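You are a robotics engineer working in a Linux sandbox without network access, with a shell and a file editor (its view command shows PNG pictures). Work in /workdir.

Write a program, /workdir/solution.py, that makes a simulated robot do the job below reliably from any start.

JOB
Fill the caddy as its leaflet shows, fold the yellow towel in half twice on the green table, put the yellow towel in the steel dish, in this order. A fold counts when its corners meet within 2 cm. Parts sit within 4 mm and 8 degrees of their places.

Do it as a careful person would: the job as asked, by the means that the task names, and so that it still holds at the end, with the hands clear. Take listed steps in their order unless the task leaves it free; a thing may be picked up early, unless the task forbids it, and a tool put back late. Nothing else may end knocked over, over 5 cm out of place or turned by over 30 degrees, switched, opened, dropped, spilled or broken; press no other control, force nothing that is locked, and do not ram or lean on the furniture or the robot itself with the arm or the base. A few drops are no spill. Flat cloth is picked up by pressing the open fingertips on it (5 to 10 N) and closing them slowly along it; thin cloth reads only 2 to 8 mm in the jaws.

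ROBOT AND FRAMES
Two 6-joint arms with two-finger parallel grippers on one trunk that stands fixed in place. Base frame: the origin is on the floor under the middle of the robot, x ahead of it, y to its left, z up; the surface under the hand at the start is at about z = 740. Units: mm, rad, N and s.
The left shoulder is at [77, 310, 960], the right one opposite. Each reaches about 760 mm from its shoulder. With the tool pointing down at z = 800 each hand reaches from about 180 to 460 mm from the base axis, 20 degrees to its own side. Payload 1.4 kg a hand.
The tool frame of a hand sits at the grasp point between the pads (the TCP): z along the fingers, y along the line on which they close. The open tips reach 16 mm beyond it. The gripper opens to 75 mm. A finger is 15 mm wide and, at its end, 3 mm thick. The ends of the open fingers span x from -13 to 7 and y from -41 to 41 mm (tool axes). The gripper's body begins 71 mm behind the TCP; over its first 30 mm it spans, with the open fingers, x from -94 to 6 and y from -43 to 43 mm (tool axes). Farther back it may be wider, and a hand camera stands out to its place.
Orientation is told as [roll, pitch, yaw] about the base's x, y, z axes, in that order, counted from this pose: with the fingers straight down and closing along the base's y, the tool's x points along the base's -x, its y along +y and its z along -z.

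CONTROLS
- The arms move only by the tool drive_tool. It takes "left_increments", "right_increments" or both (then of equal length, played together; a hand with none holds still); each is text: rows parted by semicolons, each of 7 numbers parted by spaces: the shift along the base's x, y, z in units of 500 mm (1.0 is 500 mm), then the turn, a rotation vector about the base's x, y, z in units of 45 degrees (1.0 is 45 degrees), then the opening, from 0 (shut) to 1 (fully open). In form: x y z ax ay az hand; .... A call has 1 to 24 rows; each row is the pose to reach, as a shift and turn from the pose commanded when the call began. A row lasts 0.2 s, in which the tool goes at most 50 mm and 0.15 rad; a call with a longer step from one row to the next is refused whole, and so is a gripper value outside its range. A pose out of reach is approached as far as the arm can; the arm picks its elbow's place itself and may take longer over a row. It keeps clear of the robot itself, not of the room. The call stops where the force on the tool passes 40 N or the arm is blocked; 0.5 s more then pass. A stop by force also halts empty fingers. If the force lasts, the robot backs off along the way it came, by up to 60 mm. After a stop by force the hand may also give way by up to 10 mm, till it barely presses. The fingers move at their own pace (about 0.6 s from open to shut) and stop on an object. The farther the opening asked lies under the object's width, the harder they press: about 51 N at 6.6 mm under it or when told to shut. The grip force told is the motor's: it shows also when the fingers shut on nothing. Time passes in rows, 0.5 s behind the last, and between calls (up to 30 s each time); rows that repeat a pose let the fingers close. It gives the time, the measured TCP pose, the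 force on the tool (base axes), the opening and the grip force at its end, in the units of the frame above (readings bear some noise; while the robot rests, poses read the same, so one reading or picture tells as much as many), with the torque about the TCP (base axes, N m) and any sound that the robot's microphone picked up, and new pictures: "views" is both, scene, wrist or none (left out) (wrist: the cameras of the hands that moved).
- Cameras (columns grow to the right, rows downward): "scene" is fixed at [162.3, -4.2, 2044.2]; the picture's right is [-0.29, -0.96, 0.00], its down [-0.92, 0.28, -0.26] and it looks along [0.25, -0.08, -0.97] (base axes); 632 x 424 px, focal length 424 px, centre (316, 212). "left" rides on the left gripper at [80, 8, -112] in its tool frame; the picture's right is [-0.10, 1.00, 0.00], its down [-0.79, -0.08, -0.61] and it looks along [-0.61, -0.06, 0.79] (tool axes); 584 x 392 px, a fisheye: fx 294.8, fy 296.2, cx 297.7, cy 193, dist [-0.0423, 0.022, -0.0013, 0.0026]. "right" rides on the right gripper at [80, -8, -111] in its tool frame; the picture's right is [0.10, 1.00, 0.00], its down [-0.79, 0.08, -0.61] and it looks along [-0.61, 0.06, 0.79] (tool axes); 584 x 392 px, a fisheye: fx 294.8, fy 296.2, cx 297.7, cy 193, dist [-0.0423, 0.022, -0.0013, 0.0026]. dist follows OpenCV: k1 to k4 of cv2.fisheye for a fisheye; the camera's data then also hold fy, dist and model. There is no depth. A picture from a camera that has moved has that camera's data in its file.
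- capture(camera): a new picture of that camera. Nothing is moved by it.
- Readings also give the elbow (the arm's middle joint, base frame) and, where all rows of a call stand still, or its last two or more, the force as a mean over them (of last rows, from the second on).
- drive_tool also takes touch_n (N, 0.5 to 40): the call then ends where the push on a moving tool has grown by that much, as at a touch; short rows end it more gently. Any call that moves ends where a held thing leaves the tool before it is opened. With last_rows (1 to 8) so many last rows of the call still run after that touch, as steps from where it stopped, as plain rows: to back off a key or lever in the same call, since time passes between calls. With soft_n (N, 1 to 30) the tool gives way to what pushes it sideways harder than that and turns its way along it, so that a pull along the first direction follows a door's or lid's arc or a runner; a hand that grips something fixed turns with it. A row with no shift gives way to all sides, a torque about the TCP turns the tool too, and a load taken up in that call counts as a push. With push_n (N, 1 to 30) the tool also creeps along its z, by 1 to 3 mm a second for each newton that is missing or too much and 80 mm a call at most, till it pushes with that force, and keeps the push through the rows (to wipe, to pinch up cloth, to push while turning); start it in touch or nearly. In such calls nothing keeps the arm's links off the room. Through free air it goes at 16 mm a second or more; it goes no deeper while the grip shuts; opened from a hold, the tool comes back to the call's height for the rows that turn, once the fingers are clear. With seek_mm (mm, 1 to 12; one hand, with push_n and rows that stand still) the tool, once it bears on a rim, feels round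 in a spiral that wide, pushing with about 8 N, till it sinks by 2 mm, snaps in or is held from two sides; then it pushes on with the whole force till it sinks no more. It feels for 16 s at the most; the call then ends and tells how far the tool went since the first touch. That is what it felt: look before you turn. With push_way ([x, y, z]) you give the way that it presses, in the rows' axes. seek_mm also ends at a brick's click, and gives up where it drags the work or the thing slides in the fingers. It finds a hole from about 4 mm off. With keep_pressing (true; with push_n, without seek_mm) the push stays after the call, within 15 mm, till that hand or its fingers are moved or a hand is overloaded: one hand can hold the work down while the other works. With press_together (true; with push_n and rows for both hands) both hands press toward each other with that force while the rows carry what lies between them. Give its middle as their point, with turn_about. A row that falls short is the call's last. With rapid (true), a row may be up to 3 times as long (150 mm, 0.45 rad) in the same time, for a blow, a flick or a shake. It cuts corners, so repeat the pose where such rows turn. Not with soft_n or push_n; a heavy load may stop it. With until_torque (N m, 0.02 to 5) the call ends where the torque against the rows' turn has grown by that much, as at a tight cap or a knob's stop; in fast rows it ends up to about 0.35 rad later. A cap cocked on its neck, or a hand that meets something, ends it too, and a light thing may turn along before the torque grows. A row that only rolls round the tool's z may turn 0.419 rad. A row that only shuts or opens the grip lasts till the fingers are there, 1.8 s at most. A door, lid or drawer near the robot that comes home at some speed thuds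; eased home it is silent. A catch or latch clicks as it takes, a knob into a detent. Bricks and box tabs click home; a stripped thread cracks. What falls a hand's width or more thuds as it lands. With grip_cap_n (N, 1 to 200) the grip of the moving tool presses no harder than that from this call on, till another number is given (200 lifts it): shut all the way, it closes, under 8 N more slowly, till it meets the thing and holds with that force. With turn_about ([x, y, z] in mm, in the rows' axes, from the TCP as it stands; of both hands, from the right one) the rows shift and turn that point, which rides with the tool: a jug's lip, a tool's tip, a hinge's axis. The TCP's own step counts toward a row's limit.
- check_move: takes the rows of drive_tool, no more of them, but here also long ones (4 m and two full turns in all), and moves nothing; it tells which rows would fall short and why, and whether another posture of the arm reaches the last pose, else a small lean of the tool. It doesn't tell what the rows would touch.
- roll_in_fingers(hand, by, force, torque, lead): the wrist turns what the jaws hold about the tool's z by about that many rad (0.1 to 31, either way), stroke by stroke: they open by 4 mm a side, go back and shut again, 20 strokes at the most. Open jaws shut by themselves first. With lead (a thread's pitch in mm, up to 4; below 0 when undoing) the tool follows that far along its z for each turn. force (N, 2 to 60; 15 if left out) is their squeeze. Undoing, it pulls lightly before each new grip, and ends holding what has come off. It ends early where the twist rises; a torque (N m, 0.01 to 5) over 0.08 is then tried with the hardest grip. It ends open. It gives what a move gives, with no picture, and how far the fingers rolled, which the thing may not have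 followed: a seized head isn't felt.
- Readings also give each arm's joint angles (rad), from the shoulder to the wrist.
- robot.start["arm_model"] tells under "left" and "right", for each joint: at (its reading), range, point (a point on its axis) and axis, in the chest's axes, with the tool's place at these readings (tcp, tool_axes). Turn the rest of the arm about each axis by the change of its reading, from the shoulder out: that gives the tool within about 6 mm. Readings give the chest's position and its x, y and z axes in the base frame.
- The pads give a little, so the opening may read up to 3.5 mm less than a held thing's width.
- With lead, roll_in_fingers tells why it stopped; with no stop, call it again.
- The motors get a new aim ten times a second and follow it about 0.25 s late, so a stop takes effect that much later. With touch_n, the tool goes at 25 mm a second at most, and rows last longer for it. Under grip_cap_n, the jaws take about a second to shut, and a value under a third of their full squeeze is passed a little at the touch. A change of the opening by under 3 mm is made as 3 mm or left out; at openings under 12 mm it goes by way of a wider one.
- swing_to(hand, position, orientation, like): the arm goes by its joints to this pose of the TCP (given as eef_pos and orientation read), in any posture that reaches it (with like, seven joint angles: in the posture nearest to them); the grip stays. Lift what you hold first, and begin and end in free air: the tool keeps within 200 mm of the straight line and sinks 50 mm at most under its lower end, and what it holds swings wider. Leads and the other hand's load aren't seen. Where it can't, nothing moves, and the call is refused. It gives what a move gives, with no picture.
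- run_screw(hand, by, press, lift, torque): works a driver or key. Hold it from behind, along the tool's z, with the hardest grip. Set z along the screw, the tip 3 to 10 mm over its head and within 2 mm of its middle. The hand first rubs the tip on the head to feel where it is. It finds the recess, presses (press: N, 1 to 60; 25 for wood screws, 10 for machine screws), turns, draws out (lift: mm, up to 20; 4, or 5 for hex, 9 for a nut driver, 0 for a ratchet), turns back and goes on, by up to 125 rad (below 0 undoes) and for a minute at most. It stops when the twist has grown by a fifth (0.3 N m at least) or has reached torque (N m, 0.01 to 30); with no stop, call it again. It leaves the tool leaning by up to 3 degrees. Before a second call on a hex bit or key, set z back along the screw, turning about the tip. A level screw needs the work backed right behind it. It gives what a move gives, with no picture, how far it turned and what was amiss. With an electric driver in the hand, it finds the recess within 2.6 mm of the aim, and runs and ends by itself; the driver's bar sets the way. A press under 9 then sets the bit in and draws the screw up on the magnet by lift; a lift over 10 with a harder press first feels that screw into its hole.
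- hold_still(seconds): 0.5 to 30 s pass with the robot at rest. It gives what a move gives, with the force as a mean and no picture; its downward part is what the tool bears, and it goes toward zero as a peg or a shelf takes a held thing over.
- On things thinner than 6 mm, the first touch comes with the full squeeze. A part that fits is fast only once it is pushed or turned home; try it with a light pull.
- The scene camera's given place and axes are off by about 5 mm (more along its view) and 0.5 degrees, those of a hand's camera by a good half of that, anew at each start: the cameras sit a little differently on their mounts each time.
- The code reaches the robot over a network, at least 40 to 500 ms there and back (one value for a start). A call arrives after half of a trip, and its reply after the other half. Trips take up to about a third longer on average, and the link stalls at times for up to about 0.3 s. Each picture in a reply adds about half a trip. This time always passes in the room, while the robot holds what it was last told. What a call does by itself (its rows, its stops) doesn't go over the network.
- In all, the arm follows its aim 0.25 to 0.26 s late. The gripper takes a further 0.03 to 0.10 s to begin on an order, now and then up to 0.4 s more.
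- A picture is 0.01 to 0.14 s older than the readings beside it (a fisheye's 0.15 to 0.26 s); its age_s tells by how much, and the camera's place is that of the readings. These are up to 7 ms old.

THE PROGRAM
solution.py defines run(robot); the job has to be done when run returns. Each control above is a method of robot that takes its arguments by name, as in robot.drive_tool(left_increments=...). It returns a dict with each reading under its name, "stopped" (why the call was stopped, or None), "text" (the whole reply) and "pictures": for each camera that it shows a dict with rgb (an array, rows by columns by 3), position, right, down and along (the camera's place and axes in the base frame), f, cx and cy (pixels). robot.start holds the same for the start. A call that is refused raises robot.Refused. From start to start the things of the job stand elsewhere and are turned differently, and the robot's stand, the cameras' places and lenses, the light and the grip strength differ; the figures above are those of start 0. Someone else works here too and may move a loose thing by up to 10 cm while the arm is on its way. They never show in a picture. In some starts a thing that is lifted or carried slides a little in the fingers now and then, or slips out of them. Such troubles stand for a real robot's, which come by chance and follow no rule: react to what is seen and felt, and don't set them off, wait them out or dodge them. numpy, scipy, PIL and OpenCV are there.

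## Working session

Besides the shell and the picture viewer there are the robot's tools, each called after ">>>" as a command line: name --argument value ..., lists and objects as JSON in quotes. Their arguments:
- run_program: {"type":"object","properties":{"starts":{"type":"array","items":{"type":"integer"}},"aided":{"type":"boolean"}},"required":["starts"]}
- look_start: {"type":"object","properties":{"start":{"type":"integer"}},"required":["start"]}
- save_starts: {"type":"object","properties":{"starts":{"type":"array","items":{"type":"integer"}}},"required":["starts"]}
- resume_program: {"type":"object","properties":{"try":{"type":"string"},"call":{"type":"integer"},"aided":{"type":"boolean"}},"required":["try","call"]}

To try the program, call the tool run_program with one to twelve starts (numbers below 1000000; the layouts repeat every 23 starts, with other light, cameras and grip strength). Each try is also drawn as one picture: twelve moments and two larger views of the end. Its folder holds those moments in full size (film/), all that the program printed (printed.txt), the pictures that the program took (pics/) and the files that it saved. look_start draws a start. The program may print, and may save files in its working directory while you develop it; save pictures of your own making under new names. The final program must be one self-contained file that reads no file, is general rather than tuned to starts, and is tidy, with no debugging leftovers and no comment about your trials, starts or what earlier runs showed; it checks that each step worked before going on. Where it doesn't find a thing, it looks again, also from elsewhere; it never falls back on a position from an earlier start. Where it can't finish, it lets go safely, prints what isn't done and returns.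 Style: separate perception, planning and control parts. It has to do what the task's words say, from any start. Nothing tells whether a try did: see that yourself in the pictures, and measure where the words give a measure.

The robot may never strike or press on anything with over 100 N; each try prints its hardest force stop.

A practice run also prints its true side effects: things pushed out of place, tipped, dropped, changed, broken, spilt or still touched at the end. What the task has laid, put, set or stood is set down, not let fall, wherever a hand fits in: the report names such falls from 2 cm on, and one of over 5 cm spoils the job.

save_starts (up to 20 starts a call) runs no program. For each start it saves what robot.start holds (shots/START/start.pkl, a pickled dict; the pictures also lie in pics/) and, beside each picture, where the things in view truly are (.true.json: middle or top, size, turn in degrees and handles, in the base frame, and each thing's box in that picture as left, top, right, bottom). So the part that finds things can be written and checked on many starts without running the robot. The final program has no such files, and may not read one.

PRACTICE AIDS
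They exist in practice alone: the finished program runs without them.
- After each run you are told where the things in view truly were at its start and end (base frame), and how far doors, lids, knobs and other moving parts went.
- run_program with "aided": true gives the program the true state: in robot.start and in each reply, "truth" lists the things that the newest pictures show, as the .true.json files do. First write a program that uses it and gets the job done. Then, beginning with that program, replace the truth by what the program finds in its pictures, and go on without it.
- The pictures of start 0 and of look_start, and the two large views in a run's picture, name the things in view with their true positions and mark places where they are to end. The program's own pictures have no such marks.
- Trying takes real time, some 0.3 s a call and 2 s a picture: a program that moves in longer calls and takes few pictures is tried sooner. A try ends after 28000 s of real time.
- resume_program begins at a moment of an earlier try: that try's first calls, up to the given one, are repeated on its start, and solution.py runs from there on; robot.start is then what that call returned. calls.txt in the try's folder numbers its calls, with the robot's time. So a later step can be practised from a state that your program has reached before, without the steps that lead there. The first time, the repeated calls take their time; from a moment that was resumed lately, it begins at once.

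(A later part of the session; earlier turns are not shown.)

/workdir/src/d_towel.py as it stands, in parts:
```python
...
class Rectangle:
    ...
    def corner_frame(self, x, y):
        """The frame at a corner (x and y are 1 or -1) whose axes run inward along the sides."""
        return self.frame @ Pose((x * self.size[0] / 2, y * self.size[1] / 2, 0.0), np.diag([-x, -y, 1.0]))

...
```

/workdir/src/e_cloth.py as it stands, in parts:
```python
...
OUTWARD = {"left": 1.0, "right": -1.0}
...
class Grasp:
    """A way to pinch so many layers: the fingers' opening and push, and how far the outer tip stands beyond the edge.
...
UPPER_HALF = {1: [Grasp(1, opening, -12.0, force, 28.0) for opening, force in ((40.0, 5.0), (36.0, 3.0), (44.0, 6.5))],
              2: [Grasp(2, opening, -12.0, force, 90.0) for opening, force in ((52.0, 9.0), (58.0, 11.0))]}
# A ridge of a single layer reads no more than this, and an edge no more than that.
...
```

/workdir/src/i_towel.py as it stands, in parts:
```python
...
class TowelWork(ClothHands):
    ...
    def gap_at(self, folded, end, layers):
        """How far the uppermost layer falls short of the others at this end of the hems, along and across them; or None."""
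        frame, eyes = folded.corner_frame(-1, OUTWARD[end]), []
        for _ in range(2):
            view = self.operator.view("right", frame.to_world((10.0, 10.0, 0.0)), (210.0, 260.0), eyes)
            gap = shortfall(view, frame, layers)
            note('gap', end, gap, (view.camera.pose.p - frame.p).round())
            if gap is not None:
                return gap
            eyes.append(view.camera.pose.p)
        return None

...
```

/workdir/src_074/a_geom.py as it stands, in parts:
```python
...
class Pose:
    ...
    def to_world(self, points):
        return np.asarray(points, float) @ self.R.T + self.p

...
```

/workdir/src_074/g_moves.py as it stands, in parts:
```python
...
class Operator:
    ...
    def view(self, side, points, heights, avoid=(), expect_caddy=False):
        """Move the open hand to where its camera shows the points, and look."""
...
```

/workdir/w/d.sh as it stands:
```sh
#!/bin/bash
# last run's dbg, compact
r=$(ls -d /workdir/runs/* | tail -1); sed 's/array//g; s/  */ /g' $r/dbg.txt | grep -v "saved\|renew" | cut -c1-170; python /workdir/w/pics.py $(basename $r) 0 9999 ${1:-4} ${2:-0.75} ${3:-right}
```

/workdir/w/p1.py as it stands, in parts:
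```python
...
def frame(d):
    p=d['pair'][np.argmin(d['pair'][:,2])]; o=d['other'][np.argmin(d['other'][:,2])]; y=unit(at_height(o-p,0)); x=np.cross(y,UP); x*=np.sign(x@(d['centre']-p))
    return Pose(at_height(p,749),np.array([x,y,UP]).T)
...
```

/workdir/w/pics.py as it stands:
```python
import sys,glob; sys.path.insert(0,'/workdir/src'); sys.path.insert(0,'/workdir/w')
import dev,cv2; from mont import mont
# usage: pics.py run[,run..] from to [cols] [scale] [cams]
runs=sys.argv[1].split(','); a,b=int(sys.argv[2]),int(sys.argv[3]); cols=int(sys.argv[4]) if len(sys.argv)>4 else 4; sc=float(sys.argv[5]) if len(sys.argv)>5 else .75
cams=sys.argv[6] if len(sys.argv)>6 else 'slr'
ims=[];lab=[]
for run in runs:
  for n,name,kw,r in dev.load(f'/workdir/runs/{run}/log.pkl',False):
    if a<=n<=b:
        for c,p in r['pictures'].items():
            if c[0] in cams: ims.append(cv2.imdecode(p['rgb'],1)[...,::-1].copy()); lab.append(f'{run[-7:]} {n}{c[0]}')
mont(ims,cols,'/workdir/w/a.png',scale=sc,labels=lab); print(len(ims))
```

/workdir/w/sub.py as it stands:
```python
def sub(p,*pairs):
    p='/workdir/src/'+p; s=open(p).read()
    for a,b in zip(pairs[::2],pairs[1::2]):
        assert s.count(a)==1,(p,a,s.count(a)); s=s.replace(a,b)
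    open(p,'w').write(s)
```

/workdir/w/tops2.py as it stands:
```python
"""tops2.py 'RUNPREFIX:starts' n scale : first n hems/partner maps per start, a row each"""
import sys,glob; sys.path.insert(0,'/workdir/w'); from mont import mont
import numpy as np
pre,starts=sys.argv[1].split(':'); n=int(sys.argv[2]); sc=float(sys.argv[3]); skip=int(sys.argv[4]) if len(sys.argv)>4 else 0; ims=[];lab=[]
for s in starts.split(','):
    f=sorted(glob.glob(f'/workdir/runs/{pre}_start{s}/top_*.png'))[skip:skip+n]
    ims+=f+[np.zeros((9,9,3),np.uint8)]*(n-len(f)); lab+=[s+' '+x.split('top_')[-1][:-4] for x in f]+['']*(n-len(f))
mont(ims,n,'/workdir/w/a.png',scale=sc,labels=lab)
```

```bash
cd /workdir; w/d.sh 6 0.5 right,left; python w/tops2.py 075:67 4 1.3; cp w/a.png w/b.png; python w/pics.py 075_start67 0 9999 6 0.5 right,left; python - <<'E'
import cv2,numpy as np
a,b=cv2.imread('/workdir/w/a.png'),cv2.imread('/workdir/w/b.png'); w=max(a.shape[1],b.shape[1]); P=lambda i:np.pad(i,((0,0),(0,w-i.shape[1]),(0,0))); cv2.imwrite('/workdir/w/a.png',np.vstack([P(a),P(b)]))
E
```

```text
341 gap right [ 9.5 16. ] [ 8. 8. 262.]
341 MOVE back
344 sight right None
350 pinch right 52.0 9.0 tilt 0.0 width 8.0
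359 back pairs [311,89,743][6,14,11] [306,-183,743][6,255,35] tips
365 rect pairs [311,89,743][6,14,11] [306,-183,743][6,255,35] [384.6 -40. 743. ] [197.4 266.2] 36.28
368 gap left [ 1. 33.8] [ 30. -44. 263.]
371 gap right [2. 2.] [ 9. 10. 257.]
371 MOVE unfold
374 sight right (([ 0.4, -4.5, 0.1]), 0.0)
380 pinch right 40.0 5.0 tilt 0.0 width 3.4
383 sight left (([18.7, 11.5, 0.2]), 0.0)
388 pinch left 40.0 5.0 tilt 0.0 width 3.8
395 hang pairs [248,-260,1111][-11,231,48] [293,23,911][-8,-341,18] tips [ 247. -253. 1142.] [ 269. -43. 1144.]
410 hems [[449, -368], [522, 8], [668, -94], [626, -345]]
15
15
```

View /workdir/w/a.png

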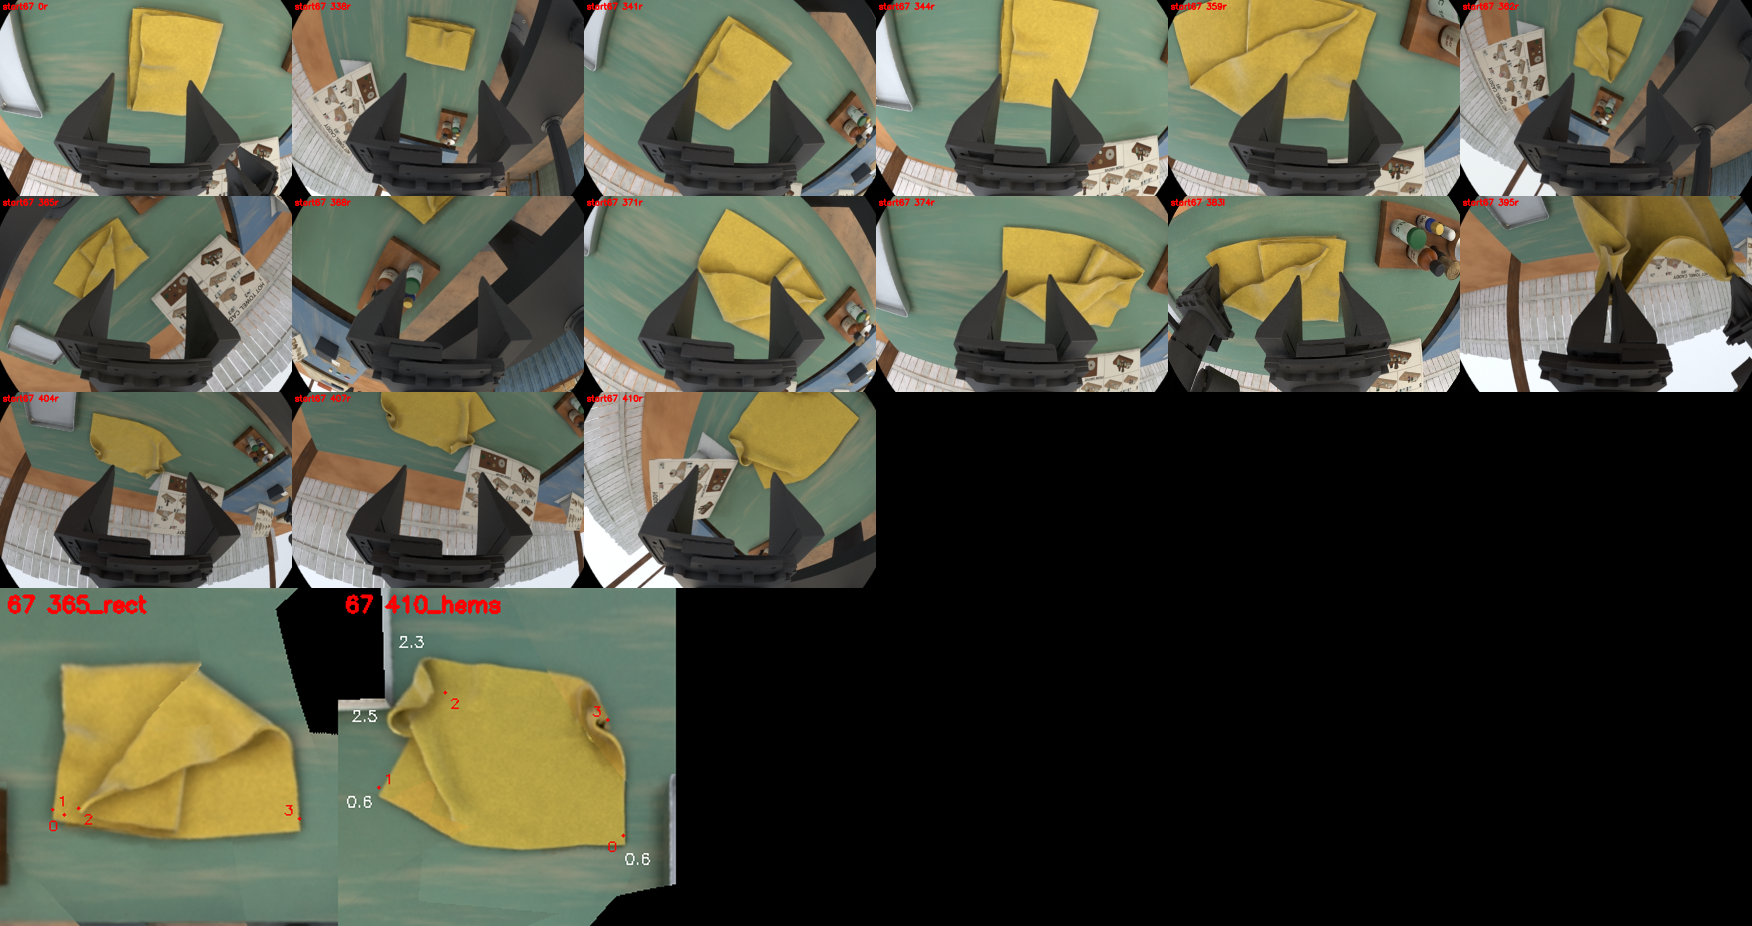

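```bash
cd /workdir; python - <<'E'
import sys; sys.path.insert(0,'w')
from sub import sub
sub('e_cloth.py','2: [Grasp(2, opening, -12.0, force, 90.0) for opening, force in ((52.0, 9.0), (58.0, 11.0))]}','2: [Grasp(2, opening, -12.0, force, 70.0) for opening, force in ((44.0, 6.0), (50.0, 8.0))]}')
sub('i_towel.py','''view = self.operator.view("right", frame.to_world((10.0, 10.0, 0.0)), (210.0, 260.0), eyes)''','''view = self.operator.view("right", points, (230.0, 270.0), eyes)''',
'''        frame, eyes = folded.corner_frame(-1, OUTWARD[end]), []
''','''        frame, eyes = folded.corner_frame(-1, OUTWARD[end]), []
        points = frame.to_world([(x, y, 0.0) for x in (-20.0, 45.0) for y in (-20.0, 45.0)])
''')
E
cat src/h_caddy.py
```

```text
from g_moves import *  # build: drop

# ======================================================================================
# Control: filling the caddy
# ======================================================================================
HOVER = 12.0


def rocked(hand, pivot, heights, angles):
    """Poses that lift the hand by these heights while it rocks round a point by these angles.

    The rocking keeps every joint sliding, so that friction does not hold the hand off its line.
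    """
    about = Pose(pivot, np.eye(3))
    return [Pose(pivot + height * UP, rot(angle * heading(1.3 * k))) @ about.inverse() @ hand
            for k, (height, angle) in enumerate(zip(heights, angles))]


class CaddyWork:
    """Puts the parts into the caddy one by one, watching each from the pick to its seat."""

    def __init__(self, operator):
        self.operator, self.rig, self.scene, self.space = operator, operator.rig, operator.scene, operator.space
        self.planner = TransferPlanner(self.space)

    def foot(self, side):
        return (self.rig.hand(side) @ self.operator.loads[side].grip).p

    def holds(self, side, name):
        return abs(self.rig.arms[side].width - grip_width(name) + 2.0) < (9.0 if name == "brush" else 5.0)

    def locate(self, name, surveys):
        """Look for a part that is not where it was: round its last place first, then all over the table."""
        scene, last = self.scene, self.scene.things.get(name)
        if last is not None:
            points = last.pose.p + Grid((-90.0, -90.0), (90.0, 90.0), 90.0).points(0.0).reshape(-1, 3)
            views = []
            for side in sorted(SIDES, key=lambda side: np.linalg.norm(self.rig.kinematics[side].base - last.pose.p)):
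                try:
                    self.operator.park(other(side))
                    views.append(self.operator.view(side, points, (260.0, 330.0)))
                except Trouble:
                    continue
                if scene.find_part(name, views, scene.free_feet(views, last.pose.p, 170.0)):
                    return
        for _ in range(surveys):
            self.operator.survey()
            if name not in scene.lost:
                return

    def pick(self, side, name, stop):
        rig, scene, planned = self.rig, self.scene, self.scene.things[name]
        self.operator.park(other(side))
        self.operator.go(side, stop.above, stop.opening)
        view = self.operator.look(side)
        part, share = fit_part([view], scene.things[name], on_level(4.0, 1.0, 0.005), scene.hidden(name, "towel"))
        note('sight', name, share, part.pose.p, planned.pose.p, view.shows_caddy)
        if share < 0.4:
            scene.lost.add(name)
            raise Trouble(f"the {name} is not where it was")
        scene.things[name] = part
        above, goal = (view.slack @ pose.shifted(part.pose.p - planned.pose.p) for pose in (stop.above, stop.pose))
        if np.linalg.norm(part.pose.p - planned.pose.p) > 8.0 or scene.lost or self.space.clearance(
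                side, view.slack.inverse() @ goal, stop.opening, ignore=(name, "towel", "bowl", "arm")) < 0.5:
            raise Trouble(f"things have been moved near the {name}")
        if np.linalg.norm((above.p - rig.hand(side).p)[:2]) > 3.0:
            rig.move(side, above)
        steps = straight(above, goal, 14.0)
        rig.play(side, steps[:-1] + rocked(goal, goal.p, np.linspace(4.0, 0.0, 7), np.linspace(0.03, 0.0, 7)))
        miss = goal.twist_to(rig.hand(side))[:3]
        if np.linalg.norm(miss) > 5.0:
            scene.lost.add(name)
            raise Trouble(f"the fingers have not got round the {name}")
        rig.drive({}, {side: [grip_width(name) + 3.0, grip_width(name) - 3.0, 0.0, 0.0]})
        note('gripped', name, rig.arms[side].width, miss)
        if not self.holds(side, name):
            rig.grip({side: stop.opening}, 2)
            scene.lost.add(name)
            raise Trouble(f"the fingers have missed the {name}")
        grip = rig.hand(side).inverse() @ view.slack @ scene.things.pop(name).pose
        self.operator.loads[side] = Load(name, grip.shifted((0.0, -grip.to_world(GRIPS[name][1] * UP)[1], 0.0)))
        self.measure_grip(side, self.operator.look(side), 0.3)

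    def measure_grip(self, side, view, slide=0.6):
        """Measure how the part sits in the fingers, in which it may have slid."""
        load = self.operator.loads[side]
        part = load.solid(view.tool)
        lever = np.eye(6)
        lever[:3, 3:] = -skew(part.pose.p - view.tool.to_world((0.0, 0.0, 8.0)))
        axes = np.kron(np.eye(2), np.column_stack([np.cross(view.tool.R[:, 1], UP), view.tool.R[:, 1], UP]))
        fits = []
        for scale, handicap in ((1.0, 0.0), (3.0, 0.06), (8.0, 0.1)):
            spread = np.diag(np.square([1.2 * scale, 0.8, slide * scale, 0.008, 0.018 * scale, 1e-4]))
            fitted, share = fit_part([view], part, lever @ axes @ spread @ axes.T @ lever.T, hidden_by([]),
                                     (3.0 * scale, 1.5 * scale + 2.0, 3.0, 2.0))
            note('  grip', scale, share, axes.T @ part.pose.twist_to(fitted.pose) * [1, 1, 1, 57, 57, 57], view.shows_caddy)
            fits.append((share - handicap, fitted))
            if share > 0.8 and scale == 1.0:
                break
        share, fitted = max(fits, key=lambda fit: fit[0])
        if share > 0.3:
            load.grip = view.tool.inverse() @ fitted.pose

    def upright(self, side, foot):
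        """The hand's pose, turned as it is now, that holds its part upright with the foot at this point."""
        grip = self.operator.loads[side].grip
        part = self.rig.hand(side) @ grip
        return Pose(foot, rot(np.cross(part.R[:, 2], UP)) @ part.R) @ grip.inverse()

    def check_load(self, side):
        """Make sure that the part is still in the fingers."""
        load = self.operator.loads[side]
        if not self.holds(side, load.name):
            self.scene.things[load.name] = Solid.standing(load.shape, self.foot(side))
            self.scene.lost.add(load.name)
            self.operator.loads[side] = None
            raise Trouble(f"the {load.name} has slipped out of the fingers")

    def enter(self, side, name, mouth, depth, offset):
        """Lower the part by sight through the mouth of its seat and `depth` farther; tells whether it went in."""
        rig = self.rig
        view = self.operator.look(side, expect_caddy=True)
        self.check_load(side)
        self.measure_grip(side, view)
        middle = view.slack.to_world(at_height(self.scene.seat(name).p, mouth)) + offset
        note('hover', name, self.foot(side) - middle, view.shows_caddy)
        if view.shows_caddy is False:
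            self.scene.lost.add("caddy")
        if view.shows_caddy is False or np.linalg.norm((self.foot(side) - middle)[:2]) > 14.0:
            raise Trouble(f"the {name} is not over its seat")
        goal = self.upright(side, middle)
        heights = [HOVER - 2.0, 7.0, *np.linspace(5.0, -3.0, 14), -4.5, -6.0, -min(depth, 7.0) - 1.0]
        rig.play(side, rocked(goal, middle, heights, [0.02, *np.linspace(0.045, 0.0, 16), 0.0, 0.0]))
        self.scene.calibration.loosen_caddy(1.0)
        sunk = middle[2] - self.foot(side)[2]
        note('enter', name, self.foot(side) - middle, rig.arms[side].force)
        if depth > 7.0 and sunk > 3.0:
            heights = np.linspace(-8.0, -depth - (name != "soap"), 4 + int(depth / 8))
            rig.play(side, rocked(goal, middle, [*heights, heights[-1]], np.linspace(0.02, 0.0, len(heights) + 1)))
            sunk = middle[2] - self.foot(side)[2]
            note('down', name, self.foot(side) - middle, rig.arms[side].force)
        if sunk > depth - (2.5 if depth < 7.0 else 5.0):
            return True
        rig.play(side, rocked(goal, middle, np.linspace(-sunk, HOVER, 7), np.linspace(0.02, 0.0, 7)))
        return False

    def release(self, side, stop, place):
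        """Open the fingers with the arm at ease, go up, and see that the part is at its place."""
        rig, scene, name = self.rig, self.scene, self.operator.loads[side].name
        hand = rig.hand(side)
        rig.play(side, [hand] * 3, [stop.opening])
        if stop.shortfall:
            # The soap has left the fingers; narrowed, they cannot take the bowl along from within.
            rig.grip({side: stop.opening - 12.0}, 2)
        self.operator.loads[side] = None
        scene.things[name] = Solid(SHAPES[name], place)
        above = hand.shifted(stop.above.p - stop.pose.p)
        rig.play(side, straight(hand, above, 12.0) + [above])
        return self.operator.look(side)

    def check_seat(self, name, view, again=True):
        """Whether the view shows the part in its seat; if not, the scene takes it as loose."""
        scene, seated = self.scene, Solid(SHAPES[name], self.scene.seat(name))
        if name == "soap" and scene.shows_soap_in_bowl(view):
            return True
        hidden = scene.hidden(name, "towel", *(("bowl",) if name == "lid" else ()))
        tight = fit_part([view], seated, on_level(1.0, 1.0, 0.02), hidden, (4.0, 2.5, 2.0))
        loose = fit_part([view], seated, on_level(5.0, 8.0, 0.1), hidden, (16.0, 8.0, 4.0, 2.5, 2.0))
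        part, share = loose if loose[1] > tight[1] + 0.15 else tight
        miss = np.subtract(*(solid.pose.to_world(solid.shape.height / 2 * UP) for solid in (part, seated)))
        note('seated', name, tight[1], loose[1], miss, tilt_of(part.pose) * 57, view.shows_caddy)
        if share > 0.35 and math.hypot(*miss[:2], max(miss[2], 0.0)) < 3.5 and tilt_of(part.pose) < 0.1:
            return True
        if again:
            points = seated.pose.to_world([(x, y, 20.0) for x in (-50.0, 50.0) for y in (-50.0, 50.0)])
            return self.check_seat(name, self.operator.view(view.side, points, (220.0, 270.0), expect_caddy=True), False)
        del scene.seated[name]
        scene.things[name] = part
        if share <= 0.35:
            scene.lost.add(name)
        return False

    def put(self, side, name):
        scene, load = self.scene, self.operator.loads[side]
        stop = self.planner.place(side, name, load.grip)
        if stop is None:
            self.set_down(side, name)
            raise Trouble(f"the {name} has to be taken anew")
        seat = scene.seat(name).p[2] + stop.shortfall
        mouth = CADDY_TOP if SEATS[name][0] == name else scene.seat("bowl").p[2] + SHAPES["bowl"].height
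        lift = 25.0 if self.foot(side)[2] < CADDY_TOP + 5.0 else 0.0
        note('place', name, stop.shortfall, stop.opening, stop.merit)
        try:
            self.operator.go(side, stop.pose.shifted((mouth + HOVER - seat) * UP), lift=lift)
        finally:
            self.check_load(side)
        offsets = [np.zeros(3)] * 2 + [1.8 * heading(k * math.pi / 2) for k in (0, 2, 1, 3)]
        if not any(self.enter(side, name, mouth, mouth - seat, offset) for offset in offsets):
            self.set_down(side, name)
            raise Trouble(f"the {name} does not go into its seat")
        scene.seated[name] = seat_in_caddy(name)
        if not self.check_seat(name, self.release(side, stop, scene.seat(name))):
            raise Trouble(f"the {name} does not sit in its seat")

    def set_down(self, side, name):
        """Stand the part on a free spot of the table."""
        load = self.operator.loads[side]
        stop = self.planner.set_down(side, name, load.grip)
        if stop is None:
            raise Trouble(f"there is no place for the {name}")
        self.operator.go(side, stop.pose.shifted(HOVER * UP), lift=20.0 if self.foot(side)[2] < CADDY_TOP else 0.0)
        self.check_load(side)
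        view = self.operator.look(side)
        self.measure_grip(side, view)
        spot = view.slack.to_world((stop.pose @ load.grip).p)
        spot[2] = view.slack.to_world(at_height(spot, TABLE_Z))[2]
        goal = self.upright(side, spot)
        self.rig.play(side, rocked(goal, spot, np.linspace(HOVER - 3.0, -2.0, 8), np.linspace(0.02, 0.0, 8)))
        self.release(side, stop, Pose(at_height(self.foot(side), TABLE_Z), np.eye(3)))

    def pull_caddy(self, side, hand, shift):
        """Take the empty caddy by the wall at its end and slide it along the table."""
        rig, calibration = self.rig, self.scene.calibration
        planned = calibration.caddy
        self.operator.park(other(side))
        self.operator.go(side, hand.shifted(30.0 * UP), 42.0)
        view = self.operator.look(side, expect_caddy=True)
        hand = view.slack @ calibration.caddy @ planned.inverse() @ hand
        if np.linalg.norm((hand.p - rig.hand(side).p)[:2]) > 12.0:
            raise Trouble("the caddy has been moved")
        rig.play(side, rocked(hand, hand.p, np.linspace(26.0, 0.0, 9), np.linspace(0.03, 0.0, 9)))
        rig.grip({side: 0.0}, 4)
        start = rig.hand(side).p
        note('pull', shift, rig.arms[side].width, hand.twist_to(rig.hand(side))[:3])
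        if 14.0 < rig.arms[side].width < 27.0:
            rig.move(side, hand.shifted(shift + 1.5 * UP), step=6.0, rest=2)
            calibration.state[calibration.CADDY][:2] += (rig.hand(side).p - start)[:2]
        calibration.loosen_caddy(6.0)
        rig.play(side, [rig.hand(side)] * 3, [42.0])
        self.operator.rise(side, 50.0)
        self.operator.look(side, expect_caddy=True)
        note('pulled', calibration.state[calibration.CADDY])

    def make_room(self):
        """Slide the caddy out from under the robot's plate, if its holes lie too near that."""
        for _ in range(3):
            pull = self.planner.caddy_pull()
            if pull is None:
                return
            try:
                self.pull_caddy(*pull)
            except Trouble as trouble:
                print(f"Trying again: {trouble}.")

    def push_caddy(self, side, first, last):
        """Slide the filled caddy along the table with the open fingers, and find it at its new place."""
        rig, calibration = self.rig, self.scene.calibration
        planned = calibration.caddy
        self.operator.park(other(side))
        self.operator.go(side, first.shifted(50.0 * UP), FULL_OPENING, ignore=("towel",))
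        view = self.operator.look(side, expect_caddy=True)
        note('push', side, first.p, last.p, view.shows_caddy, calibration.caddy.p - planned.p)
        if np.linalg.norm(calibration.caddy.p - planned.p) > 8.0:
            raise Trouble("the caddy has been moved")
        rig.move(side, first, step=15.0)
        way = unit(last.p - first.p)
        rig.move(side, first.shifted(16.0 * way), step=6.0, rest=0)
        rig.move(side, last, step=11.0)
        rig.settle({side: last}, 4.0, 2)
        hand = rig.hand(side)
        moved = hand @ first.shifted(12.0 * way).inverse() @ planned
        calibration.state[calibration.CADDY] = (*moved.p[:2], bearing(moved.R[:, 0]))
        calibration.loosen_caddy(8.0)
        self.scene.follow_caddy()
        back = hand.shifted(-14.0 * way)
        rig.move(side, back, back.shifted(50.0 * UP), step=12.0)
        self.scene.lost.add("caddy")
        self.find_lost()
        note('pushed', moved.p, calibration.state[calibration.CADDY])

    def slide_to(self, y):
        """Slide the filled caddy sideways till its middle is at this y; tells whether it got there."""
        for _ in range(5):
            if abs(self.scene.calibration.caddy.p[1] - y) < 15.0:
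                return True
            push = self.planner.caddy_push(y)
            if push is None:
                break
            try:
                self.push_caddy(*push)
            except Trouble as trouble:
                print(f"Trying again: {trouble}.")
        return False

    def find_lost(self, wanted=None):
        """Look for the things that have gone from their places, and for the wanted part hardest."""
        if "caddy" in self.scene.lost:
            self.scene.lost.discard("caddy")
            side = next((side for side in SIDES if self.operator.loads[side]), "left")
            points = self.scene.calibration.caddy.to_world([(x, y, 0.0) for x in (-130, 0, 130) for y in (-80, 80)])
            self.operator.park(other(side))
            self.operator.view(side, points, (300.0, 350.0), expect_caddy=True)
        if any(self.operator.loads.values()):
            return
        if wanted is not None and wanted not in self.scene.things:
            self.scene.lost.add(wanted)
        for name in sorted(self.scene.lost):
            if name in self.scene.lost:
                self.locate(name, 2 if name == wanted else 1)
        missing, self.scene.lost = self.scene.lost, set()
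        if wanted in missing:
            raise Trouble(f"the {wanted} cannot be found")

    def install(self, name):
        """Bring the part into its seat."""
        failed = []
        for _ in range(7):
            side = next((side for side in SIDES if self.operator.loads[side]), None)
            try:
                self.find_lost(name)
                if side is None:
                    transfer = self.planner.transfer(name, failed)
                    if transfer is None:
                        self.scene.lost.add(name)
                        raise Trouble(f"no hand can take the {name}")
                    side = transfer.side
                    note('==', name, side, round(math.degrees(math.acos(-transfer.pick.pose.R[2, 2]))), self.rig.reply['t'])
                    self.pick(side, name, transfer.pick)
                self.put(side, name)
                return
            except Trouble as trouble:
                note('TROUBLE', trouble)
                print(f"Trying again: {trouble}.")
                if side is not None:
                    failed.append(side)
                    self.operator.rise(side, 40.0)
        raise Trouble(f"the {name} does not get into the caddy")

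    def fill(self):
        self.make_room()
        for name in SEATS:
            self.install(name)
```

```bash
cd /workdir; cat src/d_scene.py; sed -n 1,260p src/c_things.py
```

```text
from d_towel import *  # build: drop

# ======================================================================================
# Perception: the scene as a whole
# ======================================================================================
# The plate that carries the arms reaches out over the table.
PLATE = Block.box(Pose((0.0, 0.0, 841.0), np.eye(3)), (168.0, 500.0, 16.0))
HOLE_DEPTH = 17.0
# Where each part belongs, in the leaflet's order: its hole, and its foot's height above that hole's floor.
SEATS = {"bowl": ("bowl", 0.0), "soap": ("bowl", 4.0), "lid": ("bowl", 36.0), "wax": ("wax", 0.0),
         "oil": ("oil", 0.0), "talc": ("talc", 0.0), "flask": ("flask", 0.0), "brush": ("brush", 0.0)}


def seat_in_caddy(name):
    hole, rise = SEATS[name]
    return Pose((*CADDY_HOLES[hole][:2], rise - HOLE_DEPTH), np.eye(3))


class Scene:
    """Where the things are, kept up to date from the views."""

    def __init__(self, calibration):
        self.calibration = calibration
        self.things = {}
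        self.seated = {}
        self.lost = set()

    @property
    def empty_holes(self):
        return [name for name in CADDY_HOLES if name not in self.seated]

    def seat(self, name):
        return self.calibration.caddy @ seat_in_caddy(name)

    def hidden(self, *but, held=()):
        return hidden_by([thing for name, thing in self.things.items() if name not in but] + [PLATE, *held])

    def follow_caddy(self):
        caddy = self.calibration.caddy
        half_height = (CADDY_TOP - TABLE_Z) / 2
        self.things["caddy"] = Block.box(caddy.shifted(-half_height * UP), (*CADDY_HALF, half_height))
        for name, place in self.seated.items():
            self.things[name] = Solid(SHAPES[name], caddy @ place)

    def align(self, view, held=()):
        """Place the view exactly, by the caddy and the table's edges. Tells whether the caddy was where it is thought to be."""
        found = self.calibration.absorb(view, self.empty_holes, self.hidden("caddy", held=held))
        if self.calibration.has_caddy:
            self.follow_caddy()
        return found

    def find_caddy(self, views, held=()):
        """Search the views for the caddy (near its last place, if it had one), and confirm it by its edges."""
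        calibration = self.calibration
        known, last = calibration.has_caddy, calibration.state[calibration.CADDY].copy()
        grid = Grid(last[:2] - 250.0, last[:2] + 250.0, 3.0) if known else Grid((50.0, -750.0), (800.0, 750.0), 4.0)
        yaws = last[2] + np.arange(-0.9, 0.91, 0.075) if known else np.arange(0.0, 2 * math.pi, 0.1)
        for view in views:
            score, place = search_caddy(view, grid, yaws, self.empty_holes)
            if score > 0.3:
                calibration.set_caddy(place)
                self.follow_caddy()
                if self.align(view, held):
                    return True
        calibration.set_caddy(last)
        calibration.has_caddy = known
        self.follow_caddy()
        return False

    def free_feet(self, views, middle=None, reach=None):
        """Places on the table that the views show as not bare and that no large thing takes up."""
        points = table_grid(self.calibration, 5.0).points(TABLE_Z).reshape(-1, 3)
        keep = top_view(views, points, "table") < 0.62
        keep &= np.any([np.isfinite(view.colours(points)[:, 0]) for view in views], axis=0)
        for name in {"caddy", "dish", "leaflet"} & set(self.things):
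            keep &= self.things[name].distance(points + 5.0 * UP) > 3.0
        return points[keep if middle is None else keep & (np.linalg.norm(points - middle, axis=1) < reach)]

    def find_part(self, name, views, feet):
        """Search these places for a loose part; tells whether it was found."""
        for _ in range(3):
            score, foot = search_part(views, SHAPES[name], feet) if len(feet) else (0.0, None)
            if score < 0.3:
                break
            near = sorted(views, key=lambda view: -part_evidence(view, SHAPES[name], foot[None])[1][0])[:3]
            part, share = fit_part(near, Solid.standing(SHAPES[name], foot), on_level(4.0), self.hidden(name, "towel"))
            if share > 0.45:
                self.things[name] = part
                self.lost.discard(name)
                return True
            feet = feet[np.linalg.norm(feet - foot, axis=1) > 15.0]
        self.lost.add(name)
        return False

    def take_in(self, views, in_hand=()):
        """Find everything anew in views of the whole table."""
        self.things = {}
        for view in views:
            self.calibration.place(view)
        if not self.find_caddy(views):
            self.things = {}
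            return
        for view in views:
            self.align(view)
        if not self.calibration.has_table:
            self.calibration.set_table(search_table(views))
            for view in views + views:
                self.align(view)
        for name, search in (("dish", search_dish), ("leaflet", search_leaflet)):
            thing = search(views, self.calibration)
            self.things.update({name: thing} if thing else {})
        feet = self.free_feet(views)
        for name in SEATS:
            if name not in self.seated and name not in in_hand:
                self.find_part(name, views, feet)
        towel = TowelMap(self.calibration.table.p, TABLE_HALF[1], 4.0)
        for view in views:
            towel.add(view)
        if towel.area:
            self.things["towel"] = Heap(towel)

    def check_parts(self, view, held=()):
        """See whether the loose parts that the view should show are still there, and follow those that are not."""
        for name in [name for name in SEATS if name in self.things and name not in self.seated]:
            part = self.things[name]
            axis = part.pose.to_world(np.outer((0.1, 0.5, 0.9), part.shape.height * UP))
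            agreement, weight = part_evidence(view, part.shape, part.pose.p[None])
            if weight[0] < 0.45 or self.hidden(name, held=held)(view.camera.pose.p, axis).any():
                continue
            fitted, share = fit_part([view], part, on_level(3.0), self.hidden(name, held=held))
            if share > 0.45:
                self.things[name] = fitted
            elif agreement[0] < 0.25:
                self.find_part(name, [view], self.free_feet([view], part.pose.p, 130.0))

    def shows_soap_in_bowl(self, view):
        """Whether the bowl stands in its hole and is pink where the seated soap has its top."""
        seat = self.seat("soap")
        top = seat.to_world(Curve.circle((0.0, 0.0, SHAPES["soap"].height), 10.0, 24).points)
        pink = likeness(view.colours(top), COLOUR_NAMES.index("pink"))
        bowl = fit_part([view], self.things["bowl"], on_level(1.0, 1.0, 0.02), hidden_by([PLATE]), (4.0, 2.5, 2.0))
        note('soap', np.sum(pink > 0.1), np.isfinite(pink).sum(), np.nanmedian(pink), bowl[1])
        return np.sum(pink > 0.05) >= max(8, 0.7 * np.isfinite(pink).sum()) and bowl[1] > 0.3
from b_calib import *  # build: drop

# ======================================================================================
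# Perception: solid things on the table
# ======================================================================================
# Each colour as mean and spread of log(red/green), log(blue/green) and log(green).
COLOURS = {
    "table": ((-0.21, -0.14, 4.92), (0.05, 0.04, 0.2)),
    "mirror": ((-0.2, -0.18, 4.5), (0.1, 0.08, 0.3)),
    "steel": ((0.0, -0.03, 5.0), (0.06, 0.07, 0.35)),
    "inside": ((0.02, -0.06, 4.6), (0.06, 0.06, 0.3)),
    "white": ((-0.02, 0.01, 5.3), (0.06, 0.06, 0.25)),
    "mint": ((-0.08, -0.08, 5.1), (0.05, 0.05, 0.25)),
    "cream": ((0.05, -0.16, 5.0), (0.06, 0.07, 0.28)),
    "paper": ((0.05, -0.08, 5.15), (0.06, 0.06, 0.25)),
    "pink": ((0.23, 0.0, 5.2), (0.06, 0.06, 0.35)),
    "teal": ((-0.68, -0.08, 4.3), (0.22, 0.07, 0.25)),
    "blue": ((-0.27, 0.52, 4.05), (0.14, 0.24, 0.3)),
    "yellow": ((0.16, -0.62, 5.15), (0.06, 0.15, 0.25)),
    "green": ((-0.55, -0.32, 4.65), (0.14, 0.1, 0.25)),
    "amber": ((0.48, -0.42, 4.3), (0.18, 0.2, 0.27)),
    "brown": ((0.37, -0.38, 4.5), (0.09, 0.12, 0.33)),
    "tan": ((0.17, -0.3, 4.82), (0.06, 0.07, 0.25)),
    "black": ((-0.07, -0.02, 3.95), (0.1, 0.1, 0.35)),
}
COLOUR_NAMES = list(COLOURS)
COLOUR_MEANS, COLOUR_SPREADS = np.array(list(COLOURS.values())).transpose(1, 0, 2)
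TABLE_COLOUR, MIRROR_COLOUR, NOTHING = 0, 1, -1


def tones(rgb):
    logs = np.log(rgb + 10.0)
    return np.stack([logs[..., 0] - logs[..., 1], logs[..., 2] - logs[..., 1], logs[..., 1]], axis=-1)


def likeness(rgb, colour):
    """How well pixels suit a colour (an index, or an array of them): from 0 to 1."""
    return (1.0 + np.sum(((tones(rgb) - COLOUR_MEANS[colour]) / COLOUR_SPREADS[colour]) ** 2, axis=-1) / 8.0) ** -3


def is_towel(rgb):
    r, g, b = rgb[..., 0], rgb[..., 1], rgb[..., 2]
    return (g > 1.6 * b) & (g > 0.74 * r) & (g < 1.04 * r) & (r > 25)


def line_of_sight(eye, points):
    """Unit rays from the eye to the points, and their lengths."""
    rays = np.asarray(points, float) - eye
    lengths = np.linalg.norm(rays, axis=-1)
    return rays / lengths[..., None], lengths


class Thing:
    """Something that takes up room: it tells its distance from points, and which points it hides from an eye."""

    def gap(self, balls):
        return np.min(self.distance(balls[:, :3]) - balls[:, 3])


class Block(Thing):
    """A convex solid, given by the normals of its faces and their distances from the pose's origin."""

    def __init__(self, pose, normals, distances):
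        self.pose, self.normals, self.distances = pose, np.array(normals, float), np.array(distances, float)

    @staticmethod
    def box(pose, half):
        return Block(pose, np.vstack([np.eye(3), -np.eye(3)]), np.tile(half, 2))

    def distance(self, points):
        return np.max(self.pose.to_local(points) @ self.normals.T - self.distances, axis=-1)

    def hides(self, eye, points, slack=2.0):
        start = self.normals @ self.pose.to_local(eye) - self.distances - slack
        rise = self.pose.to_local(points) @ self.normals.T - self.distances - slack - start
        share = -start / np.where(np.abs(rise) < 1e-9, 1e-9, rise)
        enter, leave = np.where(rise < 0, share, 0.0).max(axis=-1), np.where(rise < 0, 1.0, share).min(axis=-1)
        return enter < np.minimum(leave, 0.97)


class Shape:
    """A round body, outlined by (radius, height, colour of the stretch that ends there) from its foot up."""

    def __init__(self, *outline):
        self.corners = np.array([corner[:2] for corner in outline], float)
        self.colours = np.array([COLOUR_NAMES.index(corner[2]) for corner in outline[1:]] + [NOTHING])
        self.radius, self.height = self.corners.max(axis=0)
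        self.outside = self.corners[:int(np.argmax(self.corners[:, 1])) + 1]

    def balls(self):
        """Small balls (x, y, z, radius) all over the outside."""
        levels = np.unique(np.round([*np.arange(0.0, self.height, 12.0), *self.outside[:, 1]]))
        rings = [Curve.circle((0.0, 0.0, z), self.radius_at(z + 0.3) - 1.0, int(self.radius / 2) + 4).points for z in levels]
        return np.column_stack([np.vstack(rings), np.full(sum(map(len, rings)), 1.5)])

    def radius_at(self, z):
        return np.interp(z, self.outside[:, 1], self.outside[:, 0])

    def cast(self, eye, rays):
        """How far unit rays from the eye (own frame) go till they meet the body, and the colours that they meet."""
        (r0, z0), (dr, dz) = self.corners[:-1].T, np.diff(self.corners, axis=0).T
        dz = np.where(np.abs(dz) < 0.01, 0.01, dz)
        radius, growth = r0 + dr / dz * (eye[2] - z0), dr / dz * rays[..., 2:]
        a = np.sum(rays[..., :2] ** 2, axis=-1, keepdims=True) - growth ** 2
        b = (rays[..., :2] @ eye[:2])[..., None] - radius * growth
        square = b * b - a * (eye[:2] @ eye[:2] - radius ** 2)
        depths = np.full(square.shape, np.inf)
        for sign in (1.0, -1.0):
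            depth = (sign * np.sqrt(np.maximum(square, 0.0)) - b) / np.where(np.abs(a) < 1e-12, 1e-12, a)
            share = (eye[2] + depth * rays[..., 2:] - z0) / dz
            depths = np.where((square > 0) & (share >= 0) & (share <= 1) & (depth > 0), np.minimum(depth, depths), depths)
        depth = depths.min(axis=-1)
        return depth, self.colours[np.where(np.isfinite(depth), depths.argmin(axis=-1), -1)]

    def curves(self, eye):
        """The rims, and the lines along which the sides turn away from the eye (own frame)."""
        curves = [Curve.circle((0.0, 0.0, z), r, int(2.5 * r) + 8) for r, z in self.corners if r > 0]
        for (r0, z0), (r1, z1) in zip(self.outside[:-1], self.outside[1:]):
            cosine = (r0 + (r1 - r0) * (eye[2] - z0) / max(z1 - z0, 1e-6)) / math.hypot(eye[0], eye[1])
            for sign in (1.0, -1.0) if abs(cosine) < 1 and z1 - z0 > 2.5 else ():
                spoke = heading(bearing(eye) + sign * math.acos(cosine))
                ends = r0 * spoke + z0 * UP, r1 * spoke + z1 * UP
                curves.append(Curve.line(0.9 * ends[0] + 0.1 * ends[1], 0.1 * ends[0] + 0.9 * ends[1], spoke, 2.5))
        return Curve.join(curves)

    @functools.lru_cache(maxsize=None)
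    def spots(self, elevation):
        """Points that a far eye toward +x sees at this elevation, on the body and just beside it, with their colours."""
        back, up = rot((0.0, -elevation, 0.0))[:, [0, 2]].T
        span = 2 * self.radius * math.sin(elevation) + self.height * math.cos(elevation)
        step = math.sqrt(2 * self.radius * span / 55)
        plane = np.mgrid[-14:15, -14:15].transpose(1, 2, 0) * step @ np.array([(0.0, 1.0, 0.0), up])
        eye = self.height / 2 * UP + 350.0 * back
        rays = line_of_sight(eye, plane + self.height / 2 * UP)[0]
        depth, colours = self.cast(eye, rays)
        gap, nearest = ndimage.distance_transform_edt(colours == NOTHING, return_indices=True)
        beside = (gap > 1.1) & (gap < 2.1) & (np.indices(gap.shape).sum(axis=0) % 2 == 0)
        points = eye + rays * depth[tuple(nearest)][..., None]
        return points[gap == 0], colours[gap == 0], points[beside], colours[tuple(nearest)][beside]


SHAPES = {
    "bowl": Shape((0, 0), (21, 0, "mirror"), (23.5, 4, "mirror"), (23.5, 20, "mirror"), (28.6, 25, "mirror"),
                  (29, 40.8, "mirror"), (27.7, 42.3, "white"), (26, 41.4, "white"), (26, 27, "inside"), (20.5, 22, "inside"),
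                  (20.5, 4, "inside"), (0, 4, "inside")),
    "soap": Shape((0, 0), (17, 0, "pink"), (18.6, 2.6, "pink"), (18.6, 23.3, "pink"), (16.7, 26, "pink"), (0, 26, "pink")),
    "lid": Shape((0, 0), (24.7, 0, "mirror"), (24.7, 5.8, "mirror"), (29.7, 6.2, "mirror"), (29.7, 7, "white"),
                 (6.9, 11.1, "white"), (6.9, 24.2, "brown"), (5.5, 26, "brown"), (0, 26, "brown")),
    "wax": Shape((0, 0), (10.3, 0, "teal"), (10.9, 0.8, "teal"), (10.9, 33.8, "teal"), (9.9, 33.8, "teal"),
                 (9.9, 52.6, "white"), (7.5, 55.9, "white"), (0, 55.9, "white")),
    "oil": Shape((0, 0), (10.8, 0, "blue"), (11.4, 0.9, "blue"), (11.4, 18.2, "blue"), (11.4, 39.9, "cream"),
                 (11.4, 44.6, "blue"), (7.6, 49.8, "blue"), (8.5, 50.4, "yellow"), (8.5, 63.2, "yellow"),
                 (7.9, 63.8, "yellow"), (0, 63.8, "yellow")),
    "talc": Shape((0, 0), (13.2, 0, "steel"), (14, 1.3, "steel"), (14, 19.5, "steel"), (14, 57.5, "mint"),
                  (14, 65.6, "steel"), (14.1, 65.7, "green"), (14.1, 72.9, "green"), (11.8, 75.1, "green"),
                  (0, 75.1, "green")),
    "flask": Shape((0, 0), (17, 0, "amber"), (18, 1.8, "amber"), (18, 21, "amber"), (18, 51.6, "cream"),
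                   (18, 60.8, "amber"), (7.8, 72.6, "amber"), (7.8, 75.8, "amber"), (10.4, 76.1, "black"),
                   (10.4, 88.8, "black"), (9.5, 90, "black"), (0, 90, "black")),
    "brush": Shape((0, 0), (14.1, 0, "black"), (15, 1.4, "black"), (15, 21, "black"), (12.4, 31.8, "black"),
                   (14.1, 40.5, "black"), (12.3, 46.6, "black"), (9.8, 46.8, "black"), (16.7, 80.8, "tan"),
                   (11.2, 88.7, "tan"), (0, 91, "tan")),
}


class Solid(Thing):
    """A round body at its place."""

    def __init__(self, shape, pose):
        self.shape, self.pose = shape, pose

    @staticmethod
    def standing(shape, point, z=TABLE_Z):
        return Solid(shape, Pose(at_height(point, z), np.eye(3)))

    def distance(self, points):
        local = self.pose.to_local(points)
        spot = np.stack([np.hypot(local[..., 0], local[..., 1]), local[..., 2]], axis=-1)
        offsets, sides = spot[..., None, :] - self.shape.corners[:-1], np.diff(self.shape.corners, axis=0)
        share = np.clip(np.sum(offsets * sides, axis=-1) / (np.sum(sides ** 2, axis=-1) + 1e-9), 0.0, 1.0)
        gap = np.linalg.norm(offsets - share[..., None] * sides, axis=-1).min(axis=-1)
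        level = offsets[..., 1] / np.where(sides[:, 1] == 0, 1e-9, sides[:, 1])
        walls_beyond = np.sum((level >= 0) & (level < 1) & (offsets[..., 0] < level * sides[:, 0]), axis=-1)
        return np.where(walls_beyond % 2, -gap, gap)

    def gap(self, balls):
        local = self.pose.to_local(balls[:, :3])
        rough = np.maximum(np.hypot(local[:, 0], local[:, 1]) - self.shape.radius, local[:, 2] - self.shape.height)
        rough -= balls[:, 3]
        return rough.min() if rough.min() > 30.0 else min(30.0, super().gap(balls[rough <= 30.0]))

    def hides(self, eye, points, slack=2.0):
        eye = self.pose.to_local(eye)
        rays, lengths = line_of_sight(eye, self.pose.to_local(points))
        middle = self.shape.height / 2 * UP - eye
        near = np.linalg.norm(np.cross(rays, middle), axis=-1) < math.hypot(self.shape.height / 2, self.shape.radius) + slack
        hidden = np.zeros(lengths.shape, bool)
        for shift in np.array([(1, 0, 0.7), (-1, 0, 0.7), (0, 1, -0.7), (0, -1, -0.7)]) * slack if near.any() else ():
            hidden[near] |= self.shape.cast(eye + shift, rays[near])[0] < lengths[near] - slack - 1.0
        return hidden


def hidden_by(things):
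    """A test of which points these things hide from an eye."""
    def hidden(eye, points):
        return np.any([np.zeros(np.shape(points)[:-1], bool)] + [thing.hides(eye, points) for thing in things], axis=0)
    return hidden


def part_evidence(view, shape, feet):
    """For each place of the foot: how well the view agrees with the part (-1 to 1), and the weight of that."""
    sight, lengths = line_of_sight(view.camera.pose.p, feet + shape.height / 2 * UP)
    levels = np.round(np.arcsin(-sight[:, 2]) / 0.2).astype(int)
    agreement, weight = np.zeros(len(feet)), np.zeros(len(feet))
    for level in np.unique(levels[(levels >= 2) & (lengths < 650)]):
        chosen = (levels == level) & (lengths < 650)
        back = -sight[chosen] * (1, 1, 0) / (np.hypot(sight[chosen, 0], sight[chosen, 1])[:, None] + 1e-9)
        axes = np.stack([back, np.cross(UP, back), np.broadcast_to(UP, back.shape)], axis=1)
        on, on_colours, beside, beside_colours = shape.spots(min(level * 0.2, 1.5))
        on, on_colours = on[on_colours != MIRROR_COLOUR], on_colours[on_colours != MIRROR_COLOUR]
        inner, outer = (view.colours(feet[chosen, None] + points @ axes) for points in (on, beside))
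        shares = np.bincount(on_colours)[on_colours] ** -0.5
        shares /= shares.sum()
        fits = np.sqrt(likeness(inner, on_colours)) * (1.0 - likeness(inner, TABLE_COLOUR))
        spills = np.sqrt(likeness(outer, beside_colours)) * (1.0 - np.sqrt(likeness(outer, TABLE_COLOUR)))
        seen = np.isfinite(fits) @ shares
        agreement[chosen] = np.nan_to_num(fits) @ shares / (seen + 1e-6) - 0.7 * np.nan_to_num(spills).mean(axis=1)
        weight[chosen] = seen ** 2 * (300.0 / np.maximum(lengths[chosen], 250.0)) ** 2
    return agreement, weight


def search_part(views, shape, feet):
    """The likeliest of these places for the part's foot: how well the views agree with it, and the place."""
    def scores(places):
        agreement, weight = np.array([part_evidence(view, shape, places) for view in views]).transpose(1, 0, 2)
        return np.sum(agreement * weight, axis=0) / (weight.sum(axis=0) + 0.15)

    best = feet[np.argsort(-scores(feet))[:8]]
    fine = (best[:, None] + [(x, y, 0.0) for x in (-2.0, 0.0, 2.0) for y in (-2.0, 0.0, 2.0)]).reshape(-1, 3)
    values = scores(fine)
    return float(values.max()), fine[values.argmax()]


def part_edges(view, solid, reach, hidden):
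    """Points on the part's visible outlines, where the picture has their edges, the normals, and how many were sought."""
    camera, eye = view.camera, solid.pose.to_local(view.camera.pose.p)
    curve = solid.shape.curves(eye)
    placed = curve.placed(solid.pose)
    pixels, normals = placed.in_picture(camera)
    rays = camera.rays(pixels + normals * np.array([-1.5, -0.2, 0.2, 1.5])[:, None, None]) @ solid.pose.R
    depths, colours = solid.shape.cast(eye, rays)
    sought = (colours[1] != colours[2]) & (colours[0] == colours[1]) & (colours[2] == colours[3])
    sought &= depths[1:3].min(axis=0) > np.linalg.norm(curve.points - eye, axis=1) - 5.0
    sought &= (colours.max(axis=0) > MIRROR_COLOUR) & np.isfinite(sample(view.rgb, pixels)[:, 0])
    sought &= ~hidden(camera.pose.p, placed.points)
    covered = is_towel(sample(view.rgb, pixels - 2.5 * normals)) & is_towel(sample(view.rgb, pixels + 2.5 * normals))
    sought &= ~covered | np.any(colours == COLOUR_NAMES.index("yellow"), axis=0)
    pixels, normals, colours = pixels[sought], normals[sought], colours[:, sought]
    offsets = np.arange(-reach - 2.0, reach + 2.01, 0.5)
    values = profiles(view.rgb, pixels, normals, offsets)
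```

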